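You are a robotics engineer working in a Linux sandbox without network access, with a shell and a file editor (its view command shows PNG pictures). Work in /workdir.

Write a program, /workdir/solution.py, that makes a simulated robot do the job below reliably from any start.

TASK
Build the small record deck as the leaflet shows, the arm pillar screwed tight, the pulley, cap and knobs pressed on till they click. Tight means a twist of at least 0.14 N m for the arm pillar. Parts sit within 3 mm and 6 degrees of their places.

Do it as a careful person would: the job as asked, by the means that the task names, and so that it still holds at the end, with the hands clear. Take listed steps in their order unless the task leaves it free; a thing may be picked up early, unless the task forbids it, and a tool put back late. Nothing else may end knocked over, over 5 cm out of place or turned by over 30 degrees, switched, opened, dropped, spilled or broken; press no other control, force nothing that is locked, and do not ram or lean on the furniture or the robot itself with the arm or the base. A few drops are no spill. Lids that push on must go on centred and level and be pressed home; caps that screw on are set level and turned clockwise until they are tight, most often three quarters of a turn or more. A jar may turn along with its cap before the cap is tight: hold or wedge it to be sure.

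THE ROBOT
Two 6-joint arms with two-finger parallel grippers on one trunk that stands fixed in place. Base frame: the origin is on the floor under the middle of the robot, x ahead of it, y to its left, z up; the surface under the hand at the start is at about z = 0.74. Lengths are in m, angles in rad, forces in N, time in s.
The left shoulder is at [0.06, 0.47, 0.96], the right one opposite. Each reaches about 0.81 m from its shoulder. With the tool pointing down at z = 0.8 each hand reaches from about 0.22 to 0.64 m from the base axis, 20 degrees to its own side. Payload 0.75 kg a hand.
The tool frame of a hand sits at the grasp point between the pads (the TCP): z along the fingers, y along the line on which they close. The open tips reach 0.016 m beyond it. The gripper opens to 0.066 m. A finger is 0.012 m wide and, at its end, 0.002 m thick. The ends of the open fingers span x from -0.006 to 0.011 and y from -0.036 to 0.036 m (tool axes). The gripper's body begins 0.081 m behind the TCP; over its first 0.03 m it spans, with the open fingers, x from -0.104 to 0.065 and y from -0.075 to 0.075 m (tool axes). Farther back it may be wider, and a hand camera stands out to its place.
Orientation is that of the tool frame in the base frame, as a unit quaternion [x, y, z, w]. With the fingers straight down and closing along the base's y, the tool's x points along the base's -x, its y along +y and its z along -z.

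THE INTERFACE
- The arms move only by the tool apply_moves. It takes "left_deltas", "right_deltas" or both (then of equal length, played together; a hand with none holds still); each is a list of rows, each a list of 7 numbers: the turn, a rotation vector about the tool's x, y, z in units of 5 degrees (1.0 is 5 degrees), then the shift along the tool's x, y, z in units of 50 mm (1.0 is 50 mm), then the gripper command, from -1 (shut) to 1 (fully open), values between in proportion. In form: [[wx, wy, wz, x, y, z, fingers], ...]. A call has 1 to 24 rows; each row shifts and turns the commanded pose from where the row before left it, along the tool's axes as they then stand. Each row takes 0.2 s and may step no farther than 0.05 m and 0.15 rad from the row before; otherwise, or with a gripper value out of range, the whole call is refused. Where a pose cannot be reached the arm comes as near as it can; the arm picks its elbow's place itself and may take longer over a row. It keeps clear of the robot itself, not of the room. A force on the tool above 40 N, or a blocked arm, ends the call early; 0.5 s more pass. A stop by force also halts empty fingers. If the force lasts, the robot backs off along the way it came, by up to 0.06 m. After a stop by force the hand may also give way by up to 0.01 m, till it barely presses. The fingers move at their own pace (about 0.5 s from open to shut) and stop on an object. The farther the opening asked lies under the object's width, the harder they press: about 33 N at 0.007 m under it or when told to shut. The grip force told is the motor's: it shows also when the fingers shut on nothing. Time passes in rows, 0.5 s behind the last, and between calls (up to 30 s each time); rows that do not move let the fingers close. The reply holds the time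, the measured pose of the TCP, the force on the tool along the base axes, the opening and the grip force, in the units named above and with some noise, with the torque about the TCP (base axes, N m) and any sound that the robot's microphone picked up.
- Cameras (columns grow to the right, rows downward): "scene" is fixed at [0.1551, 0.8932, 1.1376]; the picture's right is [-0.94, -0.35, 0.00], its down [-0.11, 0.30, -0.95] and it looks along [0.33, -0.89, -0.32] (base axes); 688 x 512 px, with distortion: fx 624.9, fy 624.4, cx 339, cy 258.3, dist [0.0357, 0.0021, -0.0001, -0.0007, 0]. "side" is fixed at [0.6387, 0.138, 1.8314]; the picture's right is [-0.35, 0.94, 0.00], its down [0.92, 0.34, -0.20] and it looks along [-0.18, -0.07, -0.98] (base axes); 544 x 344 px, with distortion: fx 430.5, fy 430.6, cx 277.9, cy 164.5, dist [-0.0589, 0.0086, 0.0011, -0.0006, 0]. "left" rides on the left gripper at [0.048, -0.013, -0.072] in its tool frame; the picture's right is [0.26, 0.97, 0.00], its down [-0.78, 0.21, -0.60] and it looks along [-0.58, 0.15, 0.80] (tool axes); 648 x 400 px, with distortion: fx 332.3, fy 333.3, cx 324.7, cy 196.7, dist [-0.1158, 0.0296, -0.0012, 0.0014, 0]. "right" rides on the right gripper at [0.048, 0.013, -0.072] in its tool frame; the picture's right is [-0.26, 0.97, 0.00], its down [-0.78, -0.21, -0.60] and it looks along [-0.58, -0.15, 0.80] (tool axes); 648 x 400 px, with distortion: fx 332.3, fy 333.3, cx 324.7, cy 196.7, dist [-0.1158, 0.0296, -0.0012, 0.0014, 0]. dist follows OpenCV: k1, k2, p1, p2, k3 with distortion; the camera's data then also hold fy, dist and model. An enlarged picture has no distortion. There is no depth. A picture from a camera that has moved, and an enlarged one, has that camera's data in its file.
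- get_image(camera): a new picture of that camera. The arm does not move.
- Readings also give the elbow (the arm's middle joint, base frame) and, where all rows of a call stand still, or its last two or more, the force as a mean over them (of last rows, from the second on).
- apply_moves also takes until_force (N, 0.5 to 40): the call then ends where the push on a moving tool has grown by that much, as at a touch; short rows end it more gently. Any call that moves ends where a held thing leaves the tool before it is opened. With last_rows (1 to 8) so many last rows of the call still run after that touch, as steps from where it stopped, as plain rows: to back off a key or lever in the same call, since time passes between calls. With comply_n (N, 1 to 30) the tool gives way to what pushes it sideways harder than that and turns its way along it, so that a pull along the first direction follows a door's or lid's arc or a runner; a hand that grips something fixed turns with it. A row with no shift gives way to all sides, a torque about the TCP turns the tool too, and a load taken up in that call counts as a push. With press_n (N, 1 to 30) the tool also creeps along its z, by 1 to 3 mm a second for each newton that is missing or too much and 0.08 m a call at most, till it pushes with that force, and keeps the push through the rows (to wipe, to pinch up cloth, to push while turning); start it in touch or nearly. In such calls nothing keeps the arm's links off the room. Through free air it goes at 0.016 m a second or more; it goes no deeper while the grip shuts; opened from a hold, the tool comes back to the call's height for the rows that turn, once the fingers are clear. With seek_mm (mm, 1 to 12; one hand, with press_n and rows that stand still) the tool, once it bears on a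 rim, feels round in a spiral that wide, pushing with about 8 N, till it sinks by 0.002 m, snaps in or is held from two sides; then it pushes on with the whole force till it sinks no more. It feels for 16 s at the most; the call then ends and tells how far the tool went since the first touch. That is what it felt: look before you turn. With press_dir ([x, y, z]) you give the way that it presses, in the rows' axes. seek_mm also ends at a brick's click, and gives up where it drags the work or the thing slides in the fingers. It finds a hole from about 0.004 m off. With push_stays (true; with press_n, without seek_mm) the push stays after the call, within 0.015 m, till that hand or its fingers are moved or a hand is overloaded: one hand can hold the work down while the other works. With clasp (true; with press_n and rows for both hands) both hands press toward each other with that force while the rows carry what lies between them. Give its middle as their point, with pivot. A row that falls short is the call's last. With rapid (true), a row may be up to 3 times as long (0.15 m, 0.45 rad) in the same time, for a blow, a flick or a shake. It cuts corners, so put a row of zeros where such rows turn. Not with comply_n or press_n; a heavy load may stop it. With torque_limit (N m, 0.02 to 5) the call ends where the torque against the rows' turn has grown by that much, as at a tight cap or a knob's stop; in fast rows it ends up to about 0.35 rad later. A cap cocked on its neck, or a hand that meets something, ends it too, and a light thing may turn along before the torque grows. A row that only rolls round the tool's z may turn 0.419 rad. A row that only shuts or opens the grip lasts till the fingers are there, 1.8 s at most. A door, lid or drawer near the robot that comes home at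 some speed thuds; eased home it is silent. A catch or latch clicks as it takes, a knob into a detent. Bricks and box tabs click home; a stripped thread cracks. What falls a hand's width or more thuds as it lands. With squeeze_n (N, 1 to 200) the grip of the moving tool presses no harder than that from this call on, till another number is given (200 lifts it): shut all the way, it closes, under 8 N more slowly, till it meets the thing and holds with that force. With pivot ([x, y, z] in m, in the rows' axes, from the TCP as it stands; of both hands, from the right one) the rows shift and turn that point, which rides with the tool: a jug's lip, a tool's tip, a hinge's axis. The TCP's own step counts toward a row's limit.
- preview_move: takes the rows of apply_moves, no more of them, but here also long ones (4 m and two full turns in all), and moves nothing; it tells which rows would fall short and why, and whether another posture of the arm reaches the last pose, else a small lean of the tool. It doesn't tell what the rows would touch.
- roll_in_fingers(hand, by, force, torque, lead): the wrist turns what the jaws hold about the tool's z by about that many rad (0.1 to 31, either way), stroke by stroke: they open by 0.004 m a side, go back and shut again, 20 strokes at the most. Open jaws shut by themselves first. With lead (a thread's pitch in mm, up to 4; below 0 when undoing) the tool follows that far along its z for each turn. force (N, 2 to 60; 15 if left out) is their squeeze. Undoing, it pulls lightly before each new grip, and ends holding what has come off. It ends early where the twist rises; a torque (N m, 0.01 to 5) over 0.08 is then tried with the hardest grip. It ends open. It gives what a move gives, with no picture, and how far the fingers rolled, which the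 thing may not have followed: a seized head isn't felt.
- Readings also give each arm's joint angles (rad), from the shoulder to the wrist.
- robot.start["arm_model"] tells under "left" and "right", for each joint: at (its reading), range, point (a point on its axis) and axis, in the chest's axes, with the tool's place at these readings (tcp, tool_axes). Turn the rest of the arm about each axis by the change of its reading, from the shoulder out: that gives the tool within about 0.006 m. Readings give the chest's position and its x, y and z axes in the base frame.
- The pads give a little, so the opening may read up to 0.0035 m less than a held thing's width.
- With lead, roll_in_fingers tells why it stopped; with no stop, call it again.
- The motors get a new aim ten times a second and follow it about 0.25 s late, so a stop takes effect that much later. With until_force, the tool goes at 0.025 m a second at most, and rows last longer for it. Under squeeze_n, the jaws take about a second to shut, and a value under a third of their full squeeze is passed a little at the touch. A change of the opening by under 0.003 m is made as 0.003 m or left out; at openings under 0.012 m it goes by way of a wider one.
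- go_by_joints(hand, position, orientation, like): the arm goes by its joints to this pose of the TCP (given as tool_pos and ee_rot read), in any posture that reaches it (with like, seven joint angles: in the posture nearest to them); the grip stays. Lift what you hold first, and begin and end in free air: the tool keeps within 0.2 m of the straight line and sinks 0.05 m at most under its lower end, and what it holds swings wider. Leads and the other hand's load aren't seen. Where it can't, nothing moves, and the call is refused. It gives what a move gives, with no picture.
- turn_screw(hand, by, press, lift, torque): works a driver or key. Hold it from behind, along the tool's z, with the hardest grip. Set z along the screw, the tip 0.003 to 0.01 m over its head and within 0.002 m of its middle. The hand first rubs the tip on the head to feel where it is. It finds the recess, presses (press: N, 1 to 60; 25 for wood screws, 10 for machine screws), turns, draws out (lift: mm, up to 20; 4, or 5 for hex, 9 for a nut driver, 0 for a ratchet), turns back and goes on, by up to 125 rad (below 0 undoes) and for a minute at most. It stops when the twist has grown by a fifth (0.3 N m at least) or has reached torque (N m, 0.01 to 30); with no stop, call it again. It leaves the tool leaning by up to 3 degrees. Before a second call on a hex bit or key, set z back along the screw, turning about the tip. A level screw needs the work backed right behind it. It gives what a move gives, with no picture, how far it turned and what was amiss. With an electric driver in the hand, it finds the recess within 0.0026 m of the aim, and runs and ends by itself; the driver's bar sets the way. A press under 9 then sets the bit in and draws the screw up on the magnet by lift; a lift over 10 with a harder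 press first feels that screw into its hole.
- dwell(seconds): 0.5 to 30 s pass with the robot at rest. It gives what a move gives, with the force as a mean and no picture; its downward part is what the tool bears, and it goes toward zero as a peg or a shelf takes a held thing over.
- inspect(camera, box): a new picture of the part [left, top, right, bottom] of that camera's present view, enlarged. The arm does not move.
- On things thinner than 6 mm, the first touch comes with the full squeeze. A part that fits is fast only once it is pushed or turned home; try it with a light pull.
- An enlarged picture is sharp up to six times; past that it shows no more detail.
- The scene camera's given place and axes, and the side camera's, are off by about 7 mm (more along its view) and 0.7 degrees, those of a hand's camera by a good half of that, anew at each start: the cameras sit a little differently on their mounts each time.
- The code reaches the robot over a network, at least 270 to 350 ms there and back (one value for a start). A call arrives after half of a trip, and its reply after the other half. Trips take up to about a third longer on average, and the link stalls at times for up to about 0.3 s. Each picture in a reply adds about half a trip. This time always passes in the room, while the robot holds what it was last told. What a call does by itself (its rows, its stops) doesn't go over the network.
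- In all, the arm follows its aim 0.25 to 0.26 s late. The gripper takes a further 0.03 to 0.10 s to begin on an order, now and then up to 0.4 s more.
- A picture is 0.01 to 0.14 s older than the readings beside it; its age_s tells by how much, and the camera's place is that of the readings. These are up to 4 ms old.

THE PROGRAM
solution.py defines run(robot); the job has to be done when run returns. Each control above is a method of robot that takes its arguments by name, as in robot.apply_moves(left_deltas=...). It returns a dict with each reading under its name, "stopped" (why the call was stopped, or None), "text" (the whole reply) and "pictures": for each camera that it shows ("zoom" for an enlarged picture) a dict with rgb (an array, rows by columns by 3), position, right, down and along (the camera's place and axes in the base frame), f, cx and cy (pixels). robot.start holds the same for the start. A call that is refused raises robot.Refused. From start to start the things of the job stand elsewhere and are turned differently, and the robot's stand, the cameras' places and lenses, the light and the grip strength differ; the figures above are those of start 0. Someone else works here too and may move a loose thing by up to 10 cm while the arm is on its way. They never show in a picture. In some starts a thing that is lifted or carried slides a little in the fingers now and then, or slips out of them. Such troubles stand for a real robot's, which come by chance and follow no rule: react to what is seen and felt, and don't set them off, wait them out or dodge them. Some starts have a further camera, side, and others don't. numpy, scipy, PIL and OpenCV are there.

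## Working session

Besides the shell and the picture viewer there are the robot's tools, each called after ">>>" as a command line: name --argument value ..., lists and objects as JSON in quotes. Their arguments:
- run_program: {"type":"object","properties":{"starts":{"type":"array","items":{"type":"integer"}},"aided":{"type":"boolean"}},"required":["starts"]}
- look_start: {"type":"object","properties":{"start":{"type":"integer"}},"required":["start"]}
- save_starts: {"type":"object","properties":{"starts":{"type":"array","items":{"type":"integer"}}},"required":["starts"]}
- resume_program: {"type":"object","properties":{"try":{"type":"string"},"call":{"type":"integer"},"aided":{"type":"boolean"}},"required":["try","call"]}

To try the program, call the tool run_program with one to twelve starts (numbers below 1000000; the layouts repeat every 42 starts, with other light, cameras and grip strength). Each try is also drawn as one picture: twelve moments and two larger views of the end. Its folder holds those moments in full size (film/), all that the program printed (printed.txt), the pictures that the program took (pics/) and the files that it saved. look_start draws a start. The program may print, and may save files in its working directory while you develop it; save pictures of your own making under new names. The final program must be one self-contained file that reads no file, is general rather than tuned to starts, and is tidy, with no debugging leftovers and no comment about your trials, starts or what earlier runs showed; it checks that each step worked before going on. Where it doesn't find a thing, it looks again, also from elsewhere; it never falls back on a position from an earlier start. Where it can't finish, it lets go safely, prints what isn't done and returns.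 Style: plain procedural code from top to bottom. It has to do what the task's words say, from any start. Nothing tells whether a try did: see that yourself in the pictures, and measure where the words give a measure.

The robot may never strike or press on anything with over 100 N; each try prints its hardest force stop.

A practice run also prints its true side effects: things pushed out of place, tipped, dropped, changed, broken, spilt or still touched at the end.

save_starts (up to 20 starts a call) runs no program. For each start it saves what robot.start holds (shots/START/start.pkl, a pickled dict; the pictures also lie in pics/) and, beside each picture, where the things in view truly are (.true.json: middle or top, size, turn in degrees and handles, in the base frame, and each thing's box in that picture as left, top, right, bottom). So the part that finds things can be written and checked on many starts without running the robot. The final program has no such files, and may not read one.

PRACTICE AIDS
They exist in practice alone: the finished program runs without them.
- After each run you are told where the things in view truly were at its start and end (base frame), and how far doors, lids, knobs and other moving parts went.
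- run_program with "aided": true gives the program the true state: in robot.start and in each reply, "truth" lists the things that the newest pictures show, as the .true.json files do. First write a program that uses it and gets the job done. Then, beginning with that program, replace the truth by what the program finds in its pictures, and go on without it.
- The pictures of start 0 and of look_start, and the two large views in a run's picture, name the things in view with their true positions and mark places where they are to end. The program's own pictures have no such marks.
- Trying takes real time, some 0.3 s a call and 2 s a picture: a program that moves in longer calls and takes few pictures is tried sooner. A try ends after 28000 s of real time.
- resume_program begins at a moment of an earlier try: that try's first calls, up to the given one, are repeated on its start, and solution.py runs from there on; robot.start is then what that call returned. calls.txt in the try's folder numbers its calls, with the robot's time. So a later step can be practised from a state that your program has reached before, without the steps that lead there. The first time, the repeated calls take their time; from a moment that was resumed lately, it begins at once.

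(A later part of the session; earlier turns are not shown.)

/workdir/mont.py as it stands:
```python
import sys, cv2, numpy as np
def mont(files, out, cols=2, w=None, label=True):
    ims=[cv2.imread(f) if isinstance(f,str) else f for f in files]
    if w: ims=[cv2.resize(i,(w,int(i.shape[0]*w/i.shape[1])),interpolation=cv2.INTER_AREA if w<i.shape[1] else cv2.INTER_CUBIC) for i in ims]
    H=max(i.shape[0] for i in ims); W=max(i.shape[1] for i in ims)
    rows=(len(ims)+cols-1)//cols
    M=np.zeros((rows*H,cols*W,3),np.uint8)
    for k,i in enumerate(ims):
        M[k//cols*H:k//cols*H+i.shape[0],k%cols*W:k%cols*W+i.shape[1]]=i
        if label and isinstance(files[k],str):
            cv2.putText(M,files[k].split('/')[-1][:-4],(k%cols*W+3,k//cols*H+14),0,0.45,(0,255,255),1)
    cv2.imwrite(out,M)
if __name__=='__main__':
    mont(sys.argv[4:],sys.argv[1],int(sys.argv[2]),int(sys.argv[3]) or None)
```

```bash
cd /workdir; cat src/g_looking.py src/y_dev.py dev.py exp/run_survey.py; cat mk py
```

```text
# ---------------------------------------------------------------- looking and calibrating

SIGHT_SLOPE = 27 * DEG  # The middle of what the fingers leave free, as an angle from the tool's axis.
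CALIBRATION_VIEWS = ((0.3, 0, 0.6, 0), (0.27, -0.9, 0.5, 0.35), (0.24, -1.7, 0.3, 0.3), (0.22, 0, 0.95, 0),
                     (0.26, 0.9, 0.5, -0.35), (0.24, 1.7, 0.3, -0.3), (0.2, 0, 0.55, 0))
SURVEY_PLACES = [(side * x, y) for side in (-1, 1) for x, y in (
    (1, -150), (190, -130), (350, -140), (400, 0), (260, 0), (350, 130), (190, 130), (1, 160))]
VIEW_SPREADS = np.r_[[0.3 * MM] * 3, [0.12 * DEG] * 3]


def tool_turned(azimuth, tilt, lean=0.0):
    """The tool's axes with the fingers tilted from straight down toward the azimuth and leant sideways."""
    return rot(EZ * azimuth) @ rot(-EY * tilt) @ rot(EX * lean) @ np.diag([-1.0, 1, -1])


def shot(arm):
    """A picture from a hand's camera."""
    view = make_view(S.robot.get_image(camera=arm.name)["pictures"][arm.name])
    arm.q = joints_at(arm, view.pose @ inv(arm.given_mount), arm.q)
    view.arm, view.q, view.pan = arm, arm.q, np.eye(4)
    view.carried = [(fingers(arm.gap), np.eye(4))] + ([(arm.held.shape, arm.grasp)] if arm.held else [])
    place_view(view, true_tool(arm))
    return view


def close_up(view, points):
    """An enlarged picture round these points from where the view was just taken."""
    pixels, (rows, columns) = project(view, points)[0], view.rgb.shape[:2]
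    share = np.clip((np.ptp(pixels, axis=0) / (columns, rows)).max() * 1.15 + 0.04, 0.25, 0.9)
    half = share * np.array([columns, rows]) / 2
    middle = np.clip((pixels.min(0) + pixels.max(0)) / 2, half, (columns, rows) - half)
    box = [int(value) for value in np.r_[middle - half, middle + half]]
    zoom = make_view(S.robot.inspect(camera=view.arm.name, box=box)["pictures"]["zoom"])
    zoom.arm, zoom.q, zoom.carried = view.arm, view.q, view.carried
    zoom.pan = frame(R=(inv(chain(view.arm, view.q)[0] @ view.arm.given_mount) @ zoom.pose)[:3, :3])
    place_view(zoom, view.tool)
    return zoom


def place_view(view, tool):
    view.tool, view.pose = tool, tool @ view.arm.mount @ view.pan
    view.blockers = [(shape, tool @ T) for shape, T in view.carried]


def facing(view, things):
    """The view with these further things hiding what lies behind them."""
    return SimpleNamespace(**{**vars(view), "blockers": view.blockers + things})


def fit_mount(arm, views):
    """Finds how the camera sits on the hand from its pictures of the open fingers."""
    views = [SimpleNamespace(**{**vars(view), "pose": arm.given_mount, "blockers": []}) for view in views]
    shape, eye = finger_edges(arm.gap), arm.given_mount[:3, 3]
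    lever = np.eye(6)
    lever[:3, 3:] = np.cross(eye, np.eye(3))
    prior = lever.T @ stiffness(3 * MM, 0.25 * DEG) @ lever
    fits = [fit_pose(shape, frame(T[:3, 3]), views, prior, np.array([3, 2, 1, 0.7, 0.5, 0.3]) * MM, np.eye(4))
            for view in views for _, T in shift_search(shape, np.eye(4), view, 10 * MM, 0.7 * MM, 2)]
    arm.mount = inv(max(fits, key=lambda fit: fit.score).pose) @ arm.given_mount


def sighting_slopes(arm, q, point):
    """How a thing at this point, seen from the hand, seems to shift and turn with each term of the calibration."""
    tool, axes, points = chain(arm, q + joint_errors(arm, q, S.calibration))
    joints = np.c_[np.cross(axes, point - points), axes].T
    turns = np.c_[np.cross(tool[:3, :3].T, point - tool[:3, 3]), tool[:3, :3].T].T
    slopes = np.zeros((6, len(S.calibration)))
    slopes[:, arm.state] = np.c_[joints, joints[:, 1:] * gravity_levers(arm, q),
                                 np.r_[tool[:3, :3], np.zeros((3, 3))], turns]
    return slopes


PLINTH_SLOPES = np.c_[np.zeros((6, 2 * len(ARM_SPREADS))), np.eye(6)[:, [0, 1, 2, 5]]]


def view_jitter(view, point):
    """The covariance that play in the joints adds to a pose measured from the hand."""
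    lever = np.eye(6)
    lever[:3, 3:] = np.cross(point - view.tool[:3, 3], np.eye(3))
    return lever @ np.diag(VIEW_SPREADS ** 2) @ lever.T


def solve_calibration():
    """Fits the calibration to all sightings of the plinth; odd ones count for little."""
    mean, prior = S.prior[0], np.linalg.inv(S.prior[1])
    for tolerance in (3000, 300, 30, 30):
        information, gradient = prior.copy(), prior @ (mean - S.calibration)
        for seen in S.sightings:
            miss = twist_between(plinth_pose(), true_tool(seen.arm, seen.q) @ seen.in_hand)
            slopes = PLINTH_SLOPES - sighting_slopes(seen.arm, seen.q, plinth_pose()[:3, 3])
            seen.oddness = miss @ seen.weight @ miss
            weighted = slopes.T @ seen.weight / (1 + seen.oddness / tolerance)
            information, gradient = information + weighted @ slopes, gradient + weighted @ miss
        S.doubt = np.linalg.inv(information)
        S.calibration = S.calibration + S.doubt @ gradient


def loosen_plinth(shift, turn):
    """Allows for the plinth having been moved by about this much since it was last seen."""
    more = np.zeros(len(S.calibration))
    more[PLINTH_STATE] = shift, shift, 0, turn
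    S.doubt = (S.doubt + S.doubt.T) / 2 + np.diag(more ** 2)
    S.prior, S.sightings = (S.calibration.copy(), S.doubt), []


def sight_plinth(view, things=()):
    """Fits the plinth in a view, feeds that into the calibration and lays the view where the plinth says it was."""
    shape, expected = SHAPES["plinth"], plinth_pose()
    place_view(view, true_tool(view.arm, view.q))
    slopes, jitter = PLINTH_SLOPES - sighting_slopes(view.arm, view.q, expected[:3, 3]), view_jitter(view, expected[:3, 3])
    spread, clear = slopes @ S.doubt @ slopes.T + jitter, facing(view, list(things))
    fit = fit_near(shape, expected, clear, (spread + spread.T) / 2)
    view.fit = fit
    if fit.score < 0.42 or fit.count < 60:
        return False
    free = fit_pose(shape, fit.pose, [clear], stiffness(10 * MM, 0.1), [0.3 * MM])
    S.sightings = [seen for seen in S.sightings if seen.rgb is not view.rgb] + [SimpleNamespace(
        arm=view.arm, q=view.q, rgb=view.rgb, in_hand=inv(view.tool) @ free.pose,
        weight=np.linalg.inv(np.linalg.inv(free.information) + jitter))]
    solve_calibration()
    place_view(view, plinth_pose() @ inv(fit.pose) @ view.tool)
    return True


def fit_near(shape, expected, view, spread):
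    """The best fit of a shape whose pose is known to within this covariance, from several starting poses."""
    prior = np.linalg.inv(spread)
    corners = carry(expected, shape.corners) - expected[:3, 3]
    reach = np.sqrt(np.trace(spread[:3, :3]) + np.trace(spread[3:, 3:]) * (corners ** 2).sum(1).mean() / 2)
    starts = [expected]
    if reach > 2.5 * MM:
        draws = np.random.default_rng(0).multivariate_normal(np.zeros(6), spread, int(min(60, reach / (0.6 * MM))))
        found = [hit for draw in draws for hit in shift_search(shape, nudged(expected, draw), view, 2 * reach, 2 * MM)]
        starts += [T for _, T in sorted(found, key=lambda hit: -hit[0])[:6]]
    widths = [w * MM for w in (4, 2.5, 1.5, 1, 0.7, 0.4, 0.3) if w * MM < 1.5 * reach + 0.5 * MM]
    return max((fit_pose(shape, T, [view], prior, widths, expected) for T in starts), key=lambda fit: fit.score)


def search_plinth(view, tilt):
    """The best fit of the plinth wherever it stands in this view, whose axes may be off by about `tilt`."""
    shape, found = SHAPES["plinth"], []
    height = TABLE_HEIGHT + BOARD_THICKNESS + PLINTH_TOP
    for x in (0.42, 0.48, 0.54):
        for y in (-0.15, -0.05, 0.05):
            for turn in np.arange(0, np.pi, 5 * DEG):
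                found += shift_search(shape, frame((x, y, height), rot(EZ * turn)), view, 0.04, 4 * MM)
    widths, prior = np.array([8, 5, 3, 2, 1.2, 0.8, 0.5]) * MM, stiffness(0.03, (tilt, tilt, 0.1))
    fits = []
    for _, T in sorted(found, key=lambda hit: -hit[0])[:20]:
        for turn in (0, np.pi):
            flat = frame(on_level(view, project(view, T[:3, 3])[0], height)[0], rot(EZ * (heading(T[:3, 0]) + turn)))
            fits.append(fit_pose(shape, flat, [view], prior, widths))
    return max(fits, key=lambda fit: fit.score * min(1, fit.count / 200))


def viewpoint(arm, target, distance, turn, slope, lean=0.0):
    """The free tool pose nearest to one that sees the target from this far, with the line of sight this far
    turned from the arm's own heading and sloped from the vertical."""
    outward, options = heading(target - arm.shoulder), []
    sight = np.array([-np.sin(SIGHT_SLOPE), 0, np.cos(SIGHT_SLOPE)])
    for more_turn in (0, -0.4, 0.4, -0.8, 0.8, -1.3, 1.3):
        for more_slope in np.arange(-0.3, 0.8, 0.1):
            for farther in (0, 0.03, 0.07):
                R = tool_turned(outward + turn + more_turn, slope + more_slope - SIGHT_SLOPE, lean)
                T = frame(target - R @ (arm.mount[:3, 3] + sight * (distance + farther)), R)
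                options.append((abs(more_turn) + 2 * abs(more_slope) + 10 * farther, T))
    poses = np.array([T for _, T in sorted(options, key=lambda option: option[0])])
    poses = poses[within_reach(arm, poses, 0.03)]
    poses = poses[clearance(ground_map(bodies()), poses, hand_points(FULL_GAP)[0], 1) > 0.012]
    return poses[0] if len(poses) else None


def look(arm, target, distance, turn=0.0, slope=0.5, lean=0.0):
    T = viewpoint(arm, np.array(target), distance, turn, slope, lean)
    if T is None:
        return None
    go(arm, T)
    if arm.opening < FULL_GAP and not arm.held:
        set_fingers(arm, FULL_GAP)
    return shot(arm)


def start_up(robot):
    S.robot, S.reading, S.board, S.parts, S.arms = robot, robot.start, None, [], []
    S.random = np.random.default_rng(0)
    for n, name in enumerate(("left", "right")):
        arm = SimpleNamespace(name=name, shoulder=SHOULDERS[name], held=None, grasp=None, opening=FULL_GAP,
                              state=slice(n * len(ARM_SPREADS), (n + 1) * len(ARM_SPREADS)))
        arm.given_mount = arm.mount = inv(read_tool(arm)) @ given_camera(robot.start["pictures"][name])
        S.arms.append(arm)
    S.calibration = np.r_[np.zeros(2 * len(ARM_SPREADS)), 0.48, 0, TABLE_HEIGHT + BOARD_THICKNESS + PLINTH_TOP, 0]
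    S.doubt = np.diag(np.r_[ARM_SPREADS, ARM_SPREADS, PLINTH_SPREADS] ** 2)
    loosen_plinth(0, 0)
    take_reading(robot.start)
    for arm in S.arms:
        arm.lag, arm.aim = USUAL_LAG.copy(), arm.q - USUAL_LAG - FRICTION_BAND / 2


def calibrate():
    """Finds the plinth and, from many views of it, how far each arm's readings are off."""
    coarse = search_plinth(make_view(S.robot.start["pictures"]["scene"]), 0.012).pose
    S.calibration[PLINTH_STATE] = coarse[0, 3], coarse[1, 3], S.calibration[PLINTH_STATE][2], heading(coarse[:3, 0])
    loosen_plinth(0, 0)
    views = []
    for arm in S.arms[::-1]:
        own = []
        for distance, turn, slope, lean in CALIBRATION_VIEWS:
            view = look(arm, plinth_pose()[:3, 3], distance, turn, slope, lean)
            own += [view] if view else []
        fit_mount(arm, own)
        views += own
        for view in own:
            sight_plinth(view)
    for view in views:
        sight_plinth(view)
    return views


def fit_board(views, starts):
    views = [facing(view, [(SHAPES["plinth"], plinth_pose())]) for view in views]
    prior, widths = stiffness((0.05, 0.05, 0.002), (0.001, 0.001, 0.03)), np.array([16, 10, 6, 3, 1.5, 0.8]) * MM
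    S.board = max((fit_pose(BOARD, T, views, prior, widths, spacing=12) for T in starts), key=lambda fit: fit.score).pose


def survey(places):
    """Pictures of these places of the board's frame, each from the nearer hand."""
    views = []
    for n, (x, y) in enumerate(places):
        target = carry(S.board, np.array([x, y, 0]) * MM)
        arm = S.arms[0] if x < 0 else S.arms[1]
        view = look(arm, target, 0.26, S.random.uniform(0.2, 0.7) * (-1) ** n, 0.4)
        if view:
            sight_plinth(view)
            views.append(view)
    return views


def look_round():
    """Calibrates the arms, finds the board and returns views of all that lies round it."""
    views = calibrate()
    under = shifted(frame(plinth_pose()[:3, 3], rot(EZ * -np.pi / 2)), -EZ * PLINTH_TOP)
    fit_board(views, [shifted(under, (x, y, 0)) for x in (-0.06, -0.02, 0.02, 0.06) for y in (-0.06, -0.02, 0.02, 0.06)])
    views += survey(SURVEY_PLACES)
    fit_board(views, [S.board])
    return views


# ================================================================ development hooks
import pickle, time, traceback
np.set_printoptions(precision=3,suppress=True,linewidth=220)
U6=np.r_[[1000]*3,[57.3]*3]
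DEV=SimpleNamespace(views=[],calls=[],notes=[],truth={},n=0)
NAMES={'deck plinth':'plinth','idler wheel':'idler','platter spindle':'spindle','deck platter':'platter','record weight':'weight','arm rest':'rest','tone arm':'arm','counterweight':'counterweight','headshell':'headshell','motor pulley':'pulley','arm pillar':'pillar','pivot cap':'cap','deck knob':'knob'}
class Spy:
    def __init__(s,r): s.r=r; s.start=r.start; s.Refused=r.Refused
    def __getattr__(s,name):
        def call(**k):
            r=getattr(s.r,name)(**k); DEV.n+=1
            DEV.calls.append((name,k,{a:b for a,b in r.items() if a!='pictures'}))
            if 'truth' in r: DEV.last_truth=r['truth']
            return r
        return call
def dev_draw(view,items,scale=1,crop=None):
    img=np.ascontiguousarray(view.rgb[:,:,::-1])
    if scale!=1: img=cv2.resize(img,None,fx=scale,fy=scale,interpolation=cv2.INTER_CUBIC)
    allp=[]
    for k,(shape,T) in enumerate(items):
        e,px,n,d=visible_edges(shape,T,view,4/scale)
        px=(px+0.5)*scale-0.5; allp.append(px)
        for p in px: cv2.circle(img,(int(p[0]*16),int(p[1]*16)),10,[(0,255,0),(255,0,255),(0,255,255),(255,255,0)][k%4],-1,cv2.LINE_AA,4)
    return img
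def dev_pack(v):
    d={k:x for k,x in vars(v).items() if k not in('levels','cache','arm','blockers','carried','rgb')}
    d['png']=cv2.imencode('.png',v.rgb)[1]; d['arm']=v.arm.name; d['gap']=v.arm.gap
    return d
def dev_dump(**more):
    pickle.dump(dict(views=[dev_pack(v) for v in DEV.views],calls=DEV.calls,notes=DEV.notes,cal=S.calibration,doubt=S.doubt,
        mounts={a.name:(a.mount,a.given_mount) for a in S.arms},**more),open('dev.pkl','wb'))
import os, glob, pickle, json, sys, time
ROOT=os.path.dirname(os.path.abspath(__file__)) if '__file__' in globals() and 'dev.py' in __file__ else '/workdir'
def source(): return ''.join(open(f).read() for f in sorted(glob.glob('/workdir/src/[a-w]_*.py')))
exec(compile(source(),'lib','exec'))
np.set_printoptions(precision=3,suppress=True,linewidth=200)
from mont import mont
def draw(view,items,scale=1,crop=None):
    img=np.ascontiguousarray(view.rgb[:,:,::-1]); 
    if scale!=1: img=cv2.resize(img,None,fx=scale,fy=scale,interpolation=cv2.INTER_CUBIC)
    allp=[]
    for k,(shape,T) in enumerate(items):
        e,px,n,d=visible_edges(shape,T,view,3/scale)
        px=(px+0.5)*scale-0.5; allp.append(px)
        for p in px: cv2.circle(img,(int(p[0]*16),int(p[1]*16)),8,[(0,255,0),(255,0,255),(0,255,255),(255,255,0)][k%4],-1,cv2.LINE_AA,4)
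    if crop and len(allp[0]):
        lo=np.maximum(allp[0].min(0)-crop,0).astype(int); hi=(allp[0].max(0)+crop).astype(int); img=img[lo[1]:hi[1],lo[0]:hi[0]]
    return img
def fitsz(img,w,h):
    s=min(w/img.shape[1],h/img.shape[0]); return cv2.resize(img,None,fx=s,fy=s,interpolation=cv2.INTER_AREA if s<1 else cv2.INTER_CUBIC)
NAMES={'deck plinth':'plinth','idler wheel':'idler','platter spindle':'spindle','deck platter':'platter','record weight':'weight','arm rest':'rest','tone arm':'arm','counterweight':'counterweight','headshell':'headshell','motor pulley':'pulley','arm pillar':'pillar','pivot cap':'cap','deck knob':'knob'}
def true_pose(t):
    n=NAMES[t['name']]; R=rot(EZ*t['yaw']*DEG); c=np.array(t['centre'])
    if n=='plinth': return frame([c[0],c[1],0.75+PLINTH_TOP],R)
    if n=='counterweight': R=R@rot(EX*np.pi/2)
    s=SHAPES[n].corners; return frame(c-R@(s.min(0)+s.max(0))/2,R)
class FakeRobot: pass
def load(run):
    """offline state from a run's dev.pkl"""
    import glob
    d=pickle.load(open(f'/workdir/runs/{run}/dev.pkl','rb'))
    S.board,S.parts,S.arms=None,[],[]
    for n,name in enumerate(('left','right')):
        S.arms.append(SimpleNamespace(name=name,shoulder=SHOULDERS[name],held=None,grasp=None,opening=FULL_GAP,gap=0.066,state=slice(n*len(ARM_SPREADS),(n+1)*len(ARM_SPREADS)),mount=d['mounts'][name][0],given_mount=d['mounts'][name][1]))
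    views=[]
    for p in d['views']:
        p=dict(p); rgb=cv2.imdecode(p.pop('png'),1); arm=S.arms[p.pop('arm')=='right']
        v=SimpleNamespace(**p,rgb=rgb,levels=[rgb.astype(np.float32)],cache={},arm=arm)
        v.carried=[(fingers(v.gap),np.eye(4))]; place_view(v,v.tool); views.append(v)
    S.calibration,S.doubt=d['cal'],d['doubt']; S.prior=(S.calibration.copy(),S.doubt); S.sightings=[]
    return d,views
U6=np.r_[[1000]*3,[57.3]*3]
SURVEYS=(2,3,5,6,7,9,10,11,13,14,15,16)
def survey_run(st,run='012'):
    d,views=load(f'{run}_start{st}'); S.board=d['board']
    th={}
    for f in glob.glob(f'/workdir/shots/{st%42}/pics/*.true.json'):
        for t in json.load(open(f))['things']: th[(t['name'],tuple(t['centre']))]=t
    th=list(th.values()); B=[t for t in th if 'board' in t['name']][0]; P=[t for t in th if t['name']=='deck plinth'][0]
    off=np.r_[(plinth_pose()[:3,3]-P['centre'])[:2],S.board[2,3]-0.75]
    S.random=np.random.default_rng(0)
    truth=[dict(t,name=NAMES[t['name']],centre=np.array(t['centre'])+off,T=shifted(true_pose(t),off)) for t in th if t['name'] in NAMES and t['name']!='deck plinth']
    return views,truth,(S.board[:3,3]-off-B['centre'])[:2]*1000,off*1000
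def run(robot):
    robot=Spy(robot); start_up(robot)
    truth=robot.start['truth']
    try:
        DEV.views+=look_round()
        print(np.array([s.oddness for s in S.sightings]).max(),len(S.sightings),len(DEV.views))
    except Exception: traceback.print_exc()
    dev_dump(truth=truth,board=S.board,last_truth=DEV.last_truth)
#!/bin/bash
# mk [extra.py]: builds solution.py from the sources; with an argument adds the dev hooks and that file
cd /workdir
if [ -n "$1" ]; then cat src/[a-w]_*.py src/y_dev.py "$@" > solution.py; else cat src/[a-w]_*.py > solution.py; fi
python3 -m pyflakes solution.py 2>/dev/null | head; python3 -c "import ast;ast.parse(open('solution.py').read())"; wc -l solution.py
#!/bin/bash
cd /workdir; rm -f tmp/a.png; PYTHONPATH=/workdir:$PYTHONPATH OPENBLAS_NUM_THREADS=1 exec python3 "$@"
```

```bash
cd /workdir; cat exp/d1.py exp/d2.py exp/d3.py; ls exp runs | head -80; cat shots/3/pics/*scene*.true.json | head -c 3000
```

```text
from dev import *
ims=[]
for st in SURVEYS:
    views,truth,e,off=survey_run(st)
    xs,ys=np.meshgrid(np.arange(-470,470,2),np.arange(-230,230,2)); pts=carry(S.board,np.c_[xs.ravel(),ys.ravel(),0*xs.ravel()+6]*MM)
    tot=np.zeros(xs.shape); cnt=np.zeros(xs.shape); t0=time.time()
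    for v in views:
        px,depth=project(v,pts); ok=in_picture(v,px)&(np.linalg.norm(pts-v.pose[:3,3],axis=1)<0.42)&(depth>.02)
        ok[ok]=unblocked(facing(v,[(SimpleNamespace(solids=SHAPES['plinth'].solids[:1]),plinth_pose())]),pts[ok]); ok=cv2.erode(ok.reshape(xs.shape).astype(np.uint8),np.ones((3,3)))>0
        im=sample(v.rgb,px.reshape(xs.shape+(2,))); bg=cv2.medianBlur(im,31).astype(np.float32)
        odd=np.linalg.norm(np.log((im+20.)/(bg+20)),axis=2); tot+=ok*np.minimum(odd/0.5,1); cnt+=ok
    m=tot/(cnt+0.3); print(st,e,off,round(time.time()-t0,1),[int(cnt[int((p[1]+230)/2),int((p[0]+470)/2)]) for p in [carry(inv(S.board),t['centre'])*1000 for t in truth]])
    im=cv2.cvtColor((m*255).astype(np.uint8),cv2.COLOR_GRAY2BGR); im[cnt<2,0]=160
    for t in truth:
        p=carry(inv(S.board),t['centre'])*1000; cv2.circle(im,(int((p[0]+470)/2),int((p[1]+230)/2)),1,(0,0,255),-1)
    ims.append(im[::-1])
mont(ims,'tmp/a.png',3,640)
from dev import *
# ground-truth poses by fitting from the truth
GT={}
def orient(t):
    n=t['name']; R0=t['T'][:3,:3]
    if t['tilt']==0: return [R0]
    return [rot(EZ*a)@rot(EX*t['tilt']*DEG) for a in np.arange(0,360,15)*DEG]
for st in SURVEYS:
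    views,truth,e,off=survey_run(st); out=[]; GT[st]=[]
    for t in truth:
        sh=SHAPES[t['name']]; mid=(sh.corners.min(0)+sh.corners.max(0))/2
        vs=[facing(v,[(SHAPES['plinth'],plinth_pose())]) for v in views]
        vs=[v for v in vs if in_picture(v,project(v,t['centre'])[0],10)[0] and unblocked(v,t['centre'][None])[0] and norm(v.pose[:3,3]-t['centre'])<0.42]
        vs=sorted(vs,key=lambda v:norm(v.pose[:3,3]-t['centre']))[:4]
        if not vs: out.append((t['name'],0)); GT[st].append(None); continue
        fits=[fit_pose(sh,frame(t['centre']-R@mid,R),vs,stiffness(0.003,0.02 if t['tilt']==0 else 0.1),np.array([3,2,1.3,0.8,0.5])*MM) for R in orient(t)]
        f=max(fits,key=lambda f:f.score); GT[st].append(f.pose); out.append((t['name'][:4],round(f.score,2),round(norm(carry(f.pose,mid)-t['centre'])*1000)))
    print(st,*['%s %s'%(o[0],' '.join(map(str,o[1:])))+' |' for o in out])
pickle.dump(GT,open('tmp/gt.pkl','wb'))
from dev import *
GT=pickle.load(open('tmp/gt.pkl','rb')); D={}
for st in SURVEYS:
    views,truth,e,off=survey_run(st); refs=[]
    for v in views:
        v=facing(v,[(SHAPES['plinth'],plinth_pose())])
        xs,ys=np.meshgrid(np.arange(-380,381,10),np.arange(-150,151,10)); P=carry(S.board,np.c_[xs.ravel(),ys.ravel(),0*xs.ravel()]*MM)
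        px,dp=project(v,P); ok=in_picture(v,px)&(dp>0.02); ok[ok]=unblocked(v,P[ok])
        if ok.sum()<30: continue
        ref=np.median(sample(v.levels[0],px[ok]),axis=0); refs.append(ref)
        def add(k,c): D.setdefault(k,[]).append(np.c_[np.log((c+12)/(ref+12)),np.full(len(c),st)])
        add(('board','green','up'),sample(v.levels[0],px[ok])[::20])
        P=carry(S.board,np.array([(x,y,-10) for x in (-420,420) for y in range(-180,180,20)]+[(x,-185,-10) for x in range(-400,400,30)])*MM); px,dp=project(v,P); ok=in_picture(v,px)&(dp>0.02); ok[ok]=unblocked(v,P[ok])
        if ok.any(): add(('table','white','up'),sample(v.levels[0],px[ok]))
        P=carry(plinth_pose(),np.array([(x,y,0) for x in (-120,-40,30,90) for y in (-60,-30,80)])*MM); px,dp=project(v,P); ok=in_picture(v,px)&(dp>0.02); ok[ok]=unblocked(v,P[ok])
        if ok.any(): add(('plinth','wood','up'),sample(v.levels[0],px[ok]))
        for t,T in zip(truth,GT[st]):
            if T is None or norm(v.pose[:3,3]-t['centre'])>0.36: continue
            sh=SHAPES[t['name']]; p,n,c=sh.patches; eye=carry(inv(T),v.pose[:3,3]); px,dp=project(v,carry(T,p))
            ok=((unit(eye-p)*n).sum(1)>0.4)&in_picture(v,px)&(dp>0.02)&~hidden(sh.solids,p,eye)&unblocked(v,carry(T,p)); up=(n@T[:3,:3].T)[:,2]>0.6
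            for col in set(c):
                for u in (0,1):
                    m=ok&(c==col)&(up==u)
                    if m.any(): add((t['name'],col,'up' if u else 'side'),sample(v.levels[0],px[m]))
    print(st,np.median(refs,axis=0),np.std(refs,axis=0))
ims=[]
for k in sorted(D,key=lambda k:(k[1],k[0])):
    x=np.vstack(D[k]); im=np.full((200,400,3),255,np.uint8); a,b,l=x[:,0]-x[:,1],x[:,2]-x[:,1],x[:,:3].mean(1)
    for o in (60,260): cv2.line(im,(o,0),(o,200),(200,200,200))
    cv2.line(im,(0,60),(200,60),(200,200,200)); cv2.line(im,(200,70),(400,70),(200,200,200))
    for i in np.random.default_rng(0).permutation(len(x))[:700]:
        col=tuple(int(c) for c in cv2.applyColorMap(np.uint8([[SURVEYS.index(x[i,3])*23]]),cv2.COLORMAP_JET)[0,0])
        cv2.circle(im,(int(60+a[i]*110),int(60-b[i]*110)),1,col,-1); cv2.circle(im,(int(260+a[i]*110),int(70-l[i]*60)),1,col,-1)
    cv2.putText(im,' '.join(k),(2,195),0,.5,(0,0,0)); cv2.rectangle(im,(0,0),(399,199),(0,0,0)); ims.append(im)
mont(ims,'tmp/a.png',5,400); pickle.dump(D,open('tmp/colours.pkl','wb'))
exp:
b1.py
b2.py
c1.py
c2.py
c3.py
d1.py
d2.py
d3.py
f1.py
f2.py
f3.py
fr3.py
fr4.py
fr5.py
fr6.py
fr7.py
fric.py
fric2.py
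g1.py
g2.py
k1.py
k2.py
o1.py
p1.py
reach.py
reach2.py
run_fric.py
run_fric2.py
run_servo.py
run_survey.py
v1.py
v2.py

runs:
002_start0
003_start4
004_start4
005_start5
005_start9
006_start8
007_start0
007_start1
008_start1
008_start2
009_start1
010_start1
011_start1
011_start2
012_start10
012_start11
012_start13
012_start14
012_start15
012_start16
012_start2
012_start3
012_start5
012_start6
012_start7
012_start9
{"time_s": 0.0, "things": [{"name": "deck plinth", "centre": [0.465, -0.04, 0.776], "size": [0.28, 0.2, 0.052], "yaw": -90.0, "tilt": 0, "foot_top_z": [0.75, 0.802], "box": [235, 220, 414, 332]}, {"name": "idler wheel", "centre": [0.306, 0.299, 0.753], "size": [0.04, 0.04, 0.012], "yaw": -133.0, "tilt": 22, "foot_top_z": [0.737, 0.769], "box": [314, 420, 349, 456]}, {"name": "platter spindle", "centre": [0.375, 0.27, 0.785], "size": [0.028, 0.028, 0.07], "yaw": -135.0, "tilt": 0, "foot_top_z": [0.75, 0.82], "box": [278, 361, 302, 408]}, {"name": "deck platter", "centre": [0.559, 0.233, 0.767], "size": [0.17, 0.17, 0.034], "yaw": 164.0, "tilt": 0, "foot_top_z": [0.75, 0.784], "box": [122, 311, 249, 396]}, {"name": "record weight", "centre": [0.631, -0.363, 0.758], "size": [0.04, 0.04, 0.016], "yaw": 39.0, "tilt": 0, "foot_top_z": [0.75, 0.766], "box": [316, 190, 333, 203]}, {"name": "arm rest", "centre": [0.43, -0.375, 0.776], "size": [0.018, 0.012, 0.05], "yaw": -90.0, "tilt": 0, "foot_top_z": [0.75, 0.801], "box": [409, 187, 418, 208]}, {"name": "tone arm", "centre": [0.513, -0.235, 0.77], "size": [0.022, 0.154, 0.016], "yaw": -90.0, "tilt": 0, "foot_top_z": [0.762, 0.778], "box": [315, 213, 387, 230]}, {"name": "counterweight", "centre": [0.566, -0.341, 0.762], "size": [0.024, 0.018, 0.024], "yaw": 17.0, "tilt": 0, "foot_top_z": [0.75, 0.774], "box": [341, 196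, 353, 209]}, {"name": "headshell", "centre": [0.4, -0.265, 0.76], "size": [0.016, 0.03, 0.021], "yaw": 126.0, "tilt": 0, "foot_top_z": [0.75, 0.771], "box": [401, 223, 419, 237]}, {"name": "motor pulley", "centre": [0.305, 0.019, 0.747], "size": [0.014, 0.014, 0.015], "yaw": 91.0, "tilt": 87, "foot_top_z": [0.737, 0.756], "box": [403, 315, 416, 326]}, {"name": "arm pillar", "centre": [0.332, -0.368, 0.763], "size": [0.026, 0.026, 0.049], "yaw": 5.0, "tilt": 90, "foot_top_z": [0.75, 0.776], "box": [446, 204, 466, 220]}, {"name": "pivot cap", "centre": [0.417, -0.334, 0.757], "size": [0.019, 0.019, 0.014], "yaw": 158.0, "tilt": 0, "foot_top_z": [0.75, 0.764], "box": [407, 212, 417, 222]}, {"name": "deck knob", "centre": [0.59, -0.075, 0.758], "size": [0.022, 0.022, 0.016], "yaw": -91.0, "tilt": 0, "foot_top_z": [0.75, 0.766], "box": [270, 248, 281, 257]}, {"name": "deck knob", "centre": [0.551, -0.383, 0.758], "size": [0.022, 0.022, 0.016], "yaw": -116.0, "tilt": 0, "foot_top_z": [0.75, 0.766], "box": [357, 193, 366, 204]}, {"name": "record deck parts board", "centre": [0.475, -0.04, 0.756], "size": [0.78, 0.32, 0.032], "yaw": -90.0, "tilt": 0, "foot_top_z": [0.74, 0.772], "box": [84, 189, 473, 475]}]}
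```

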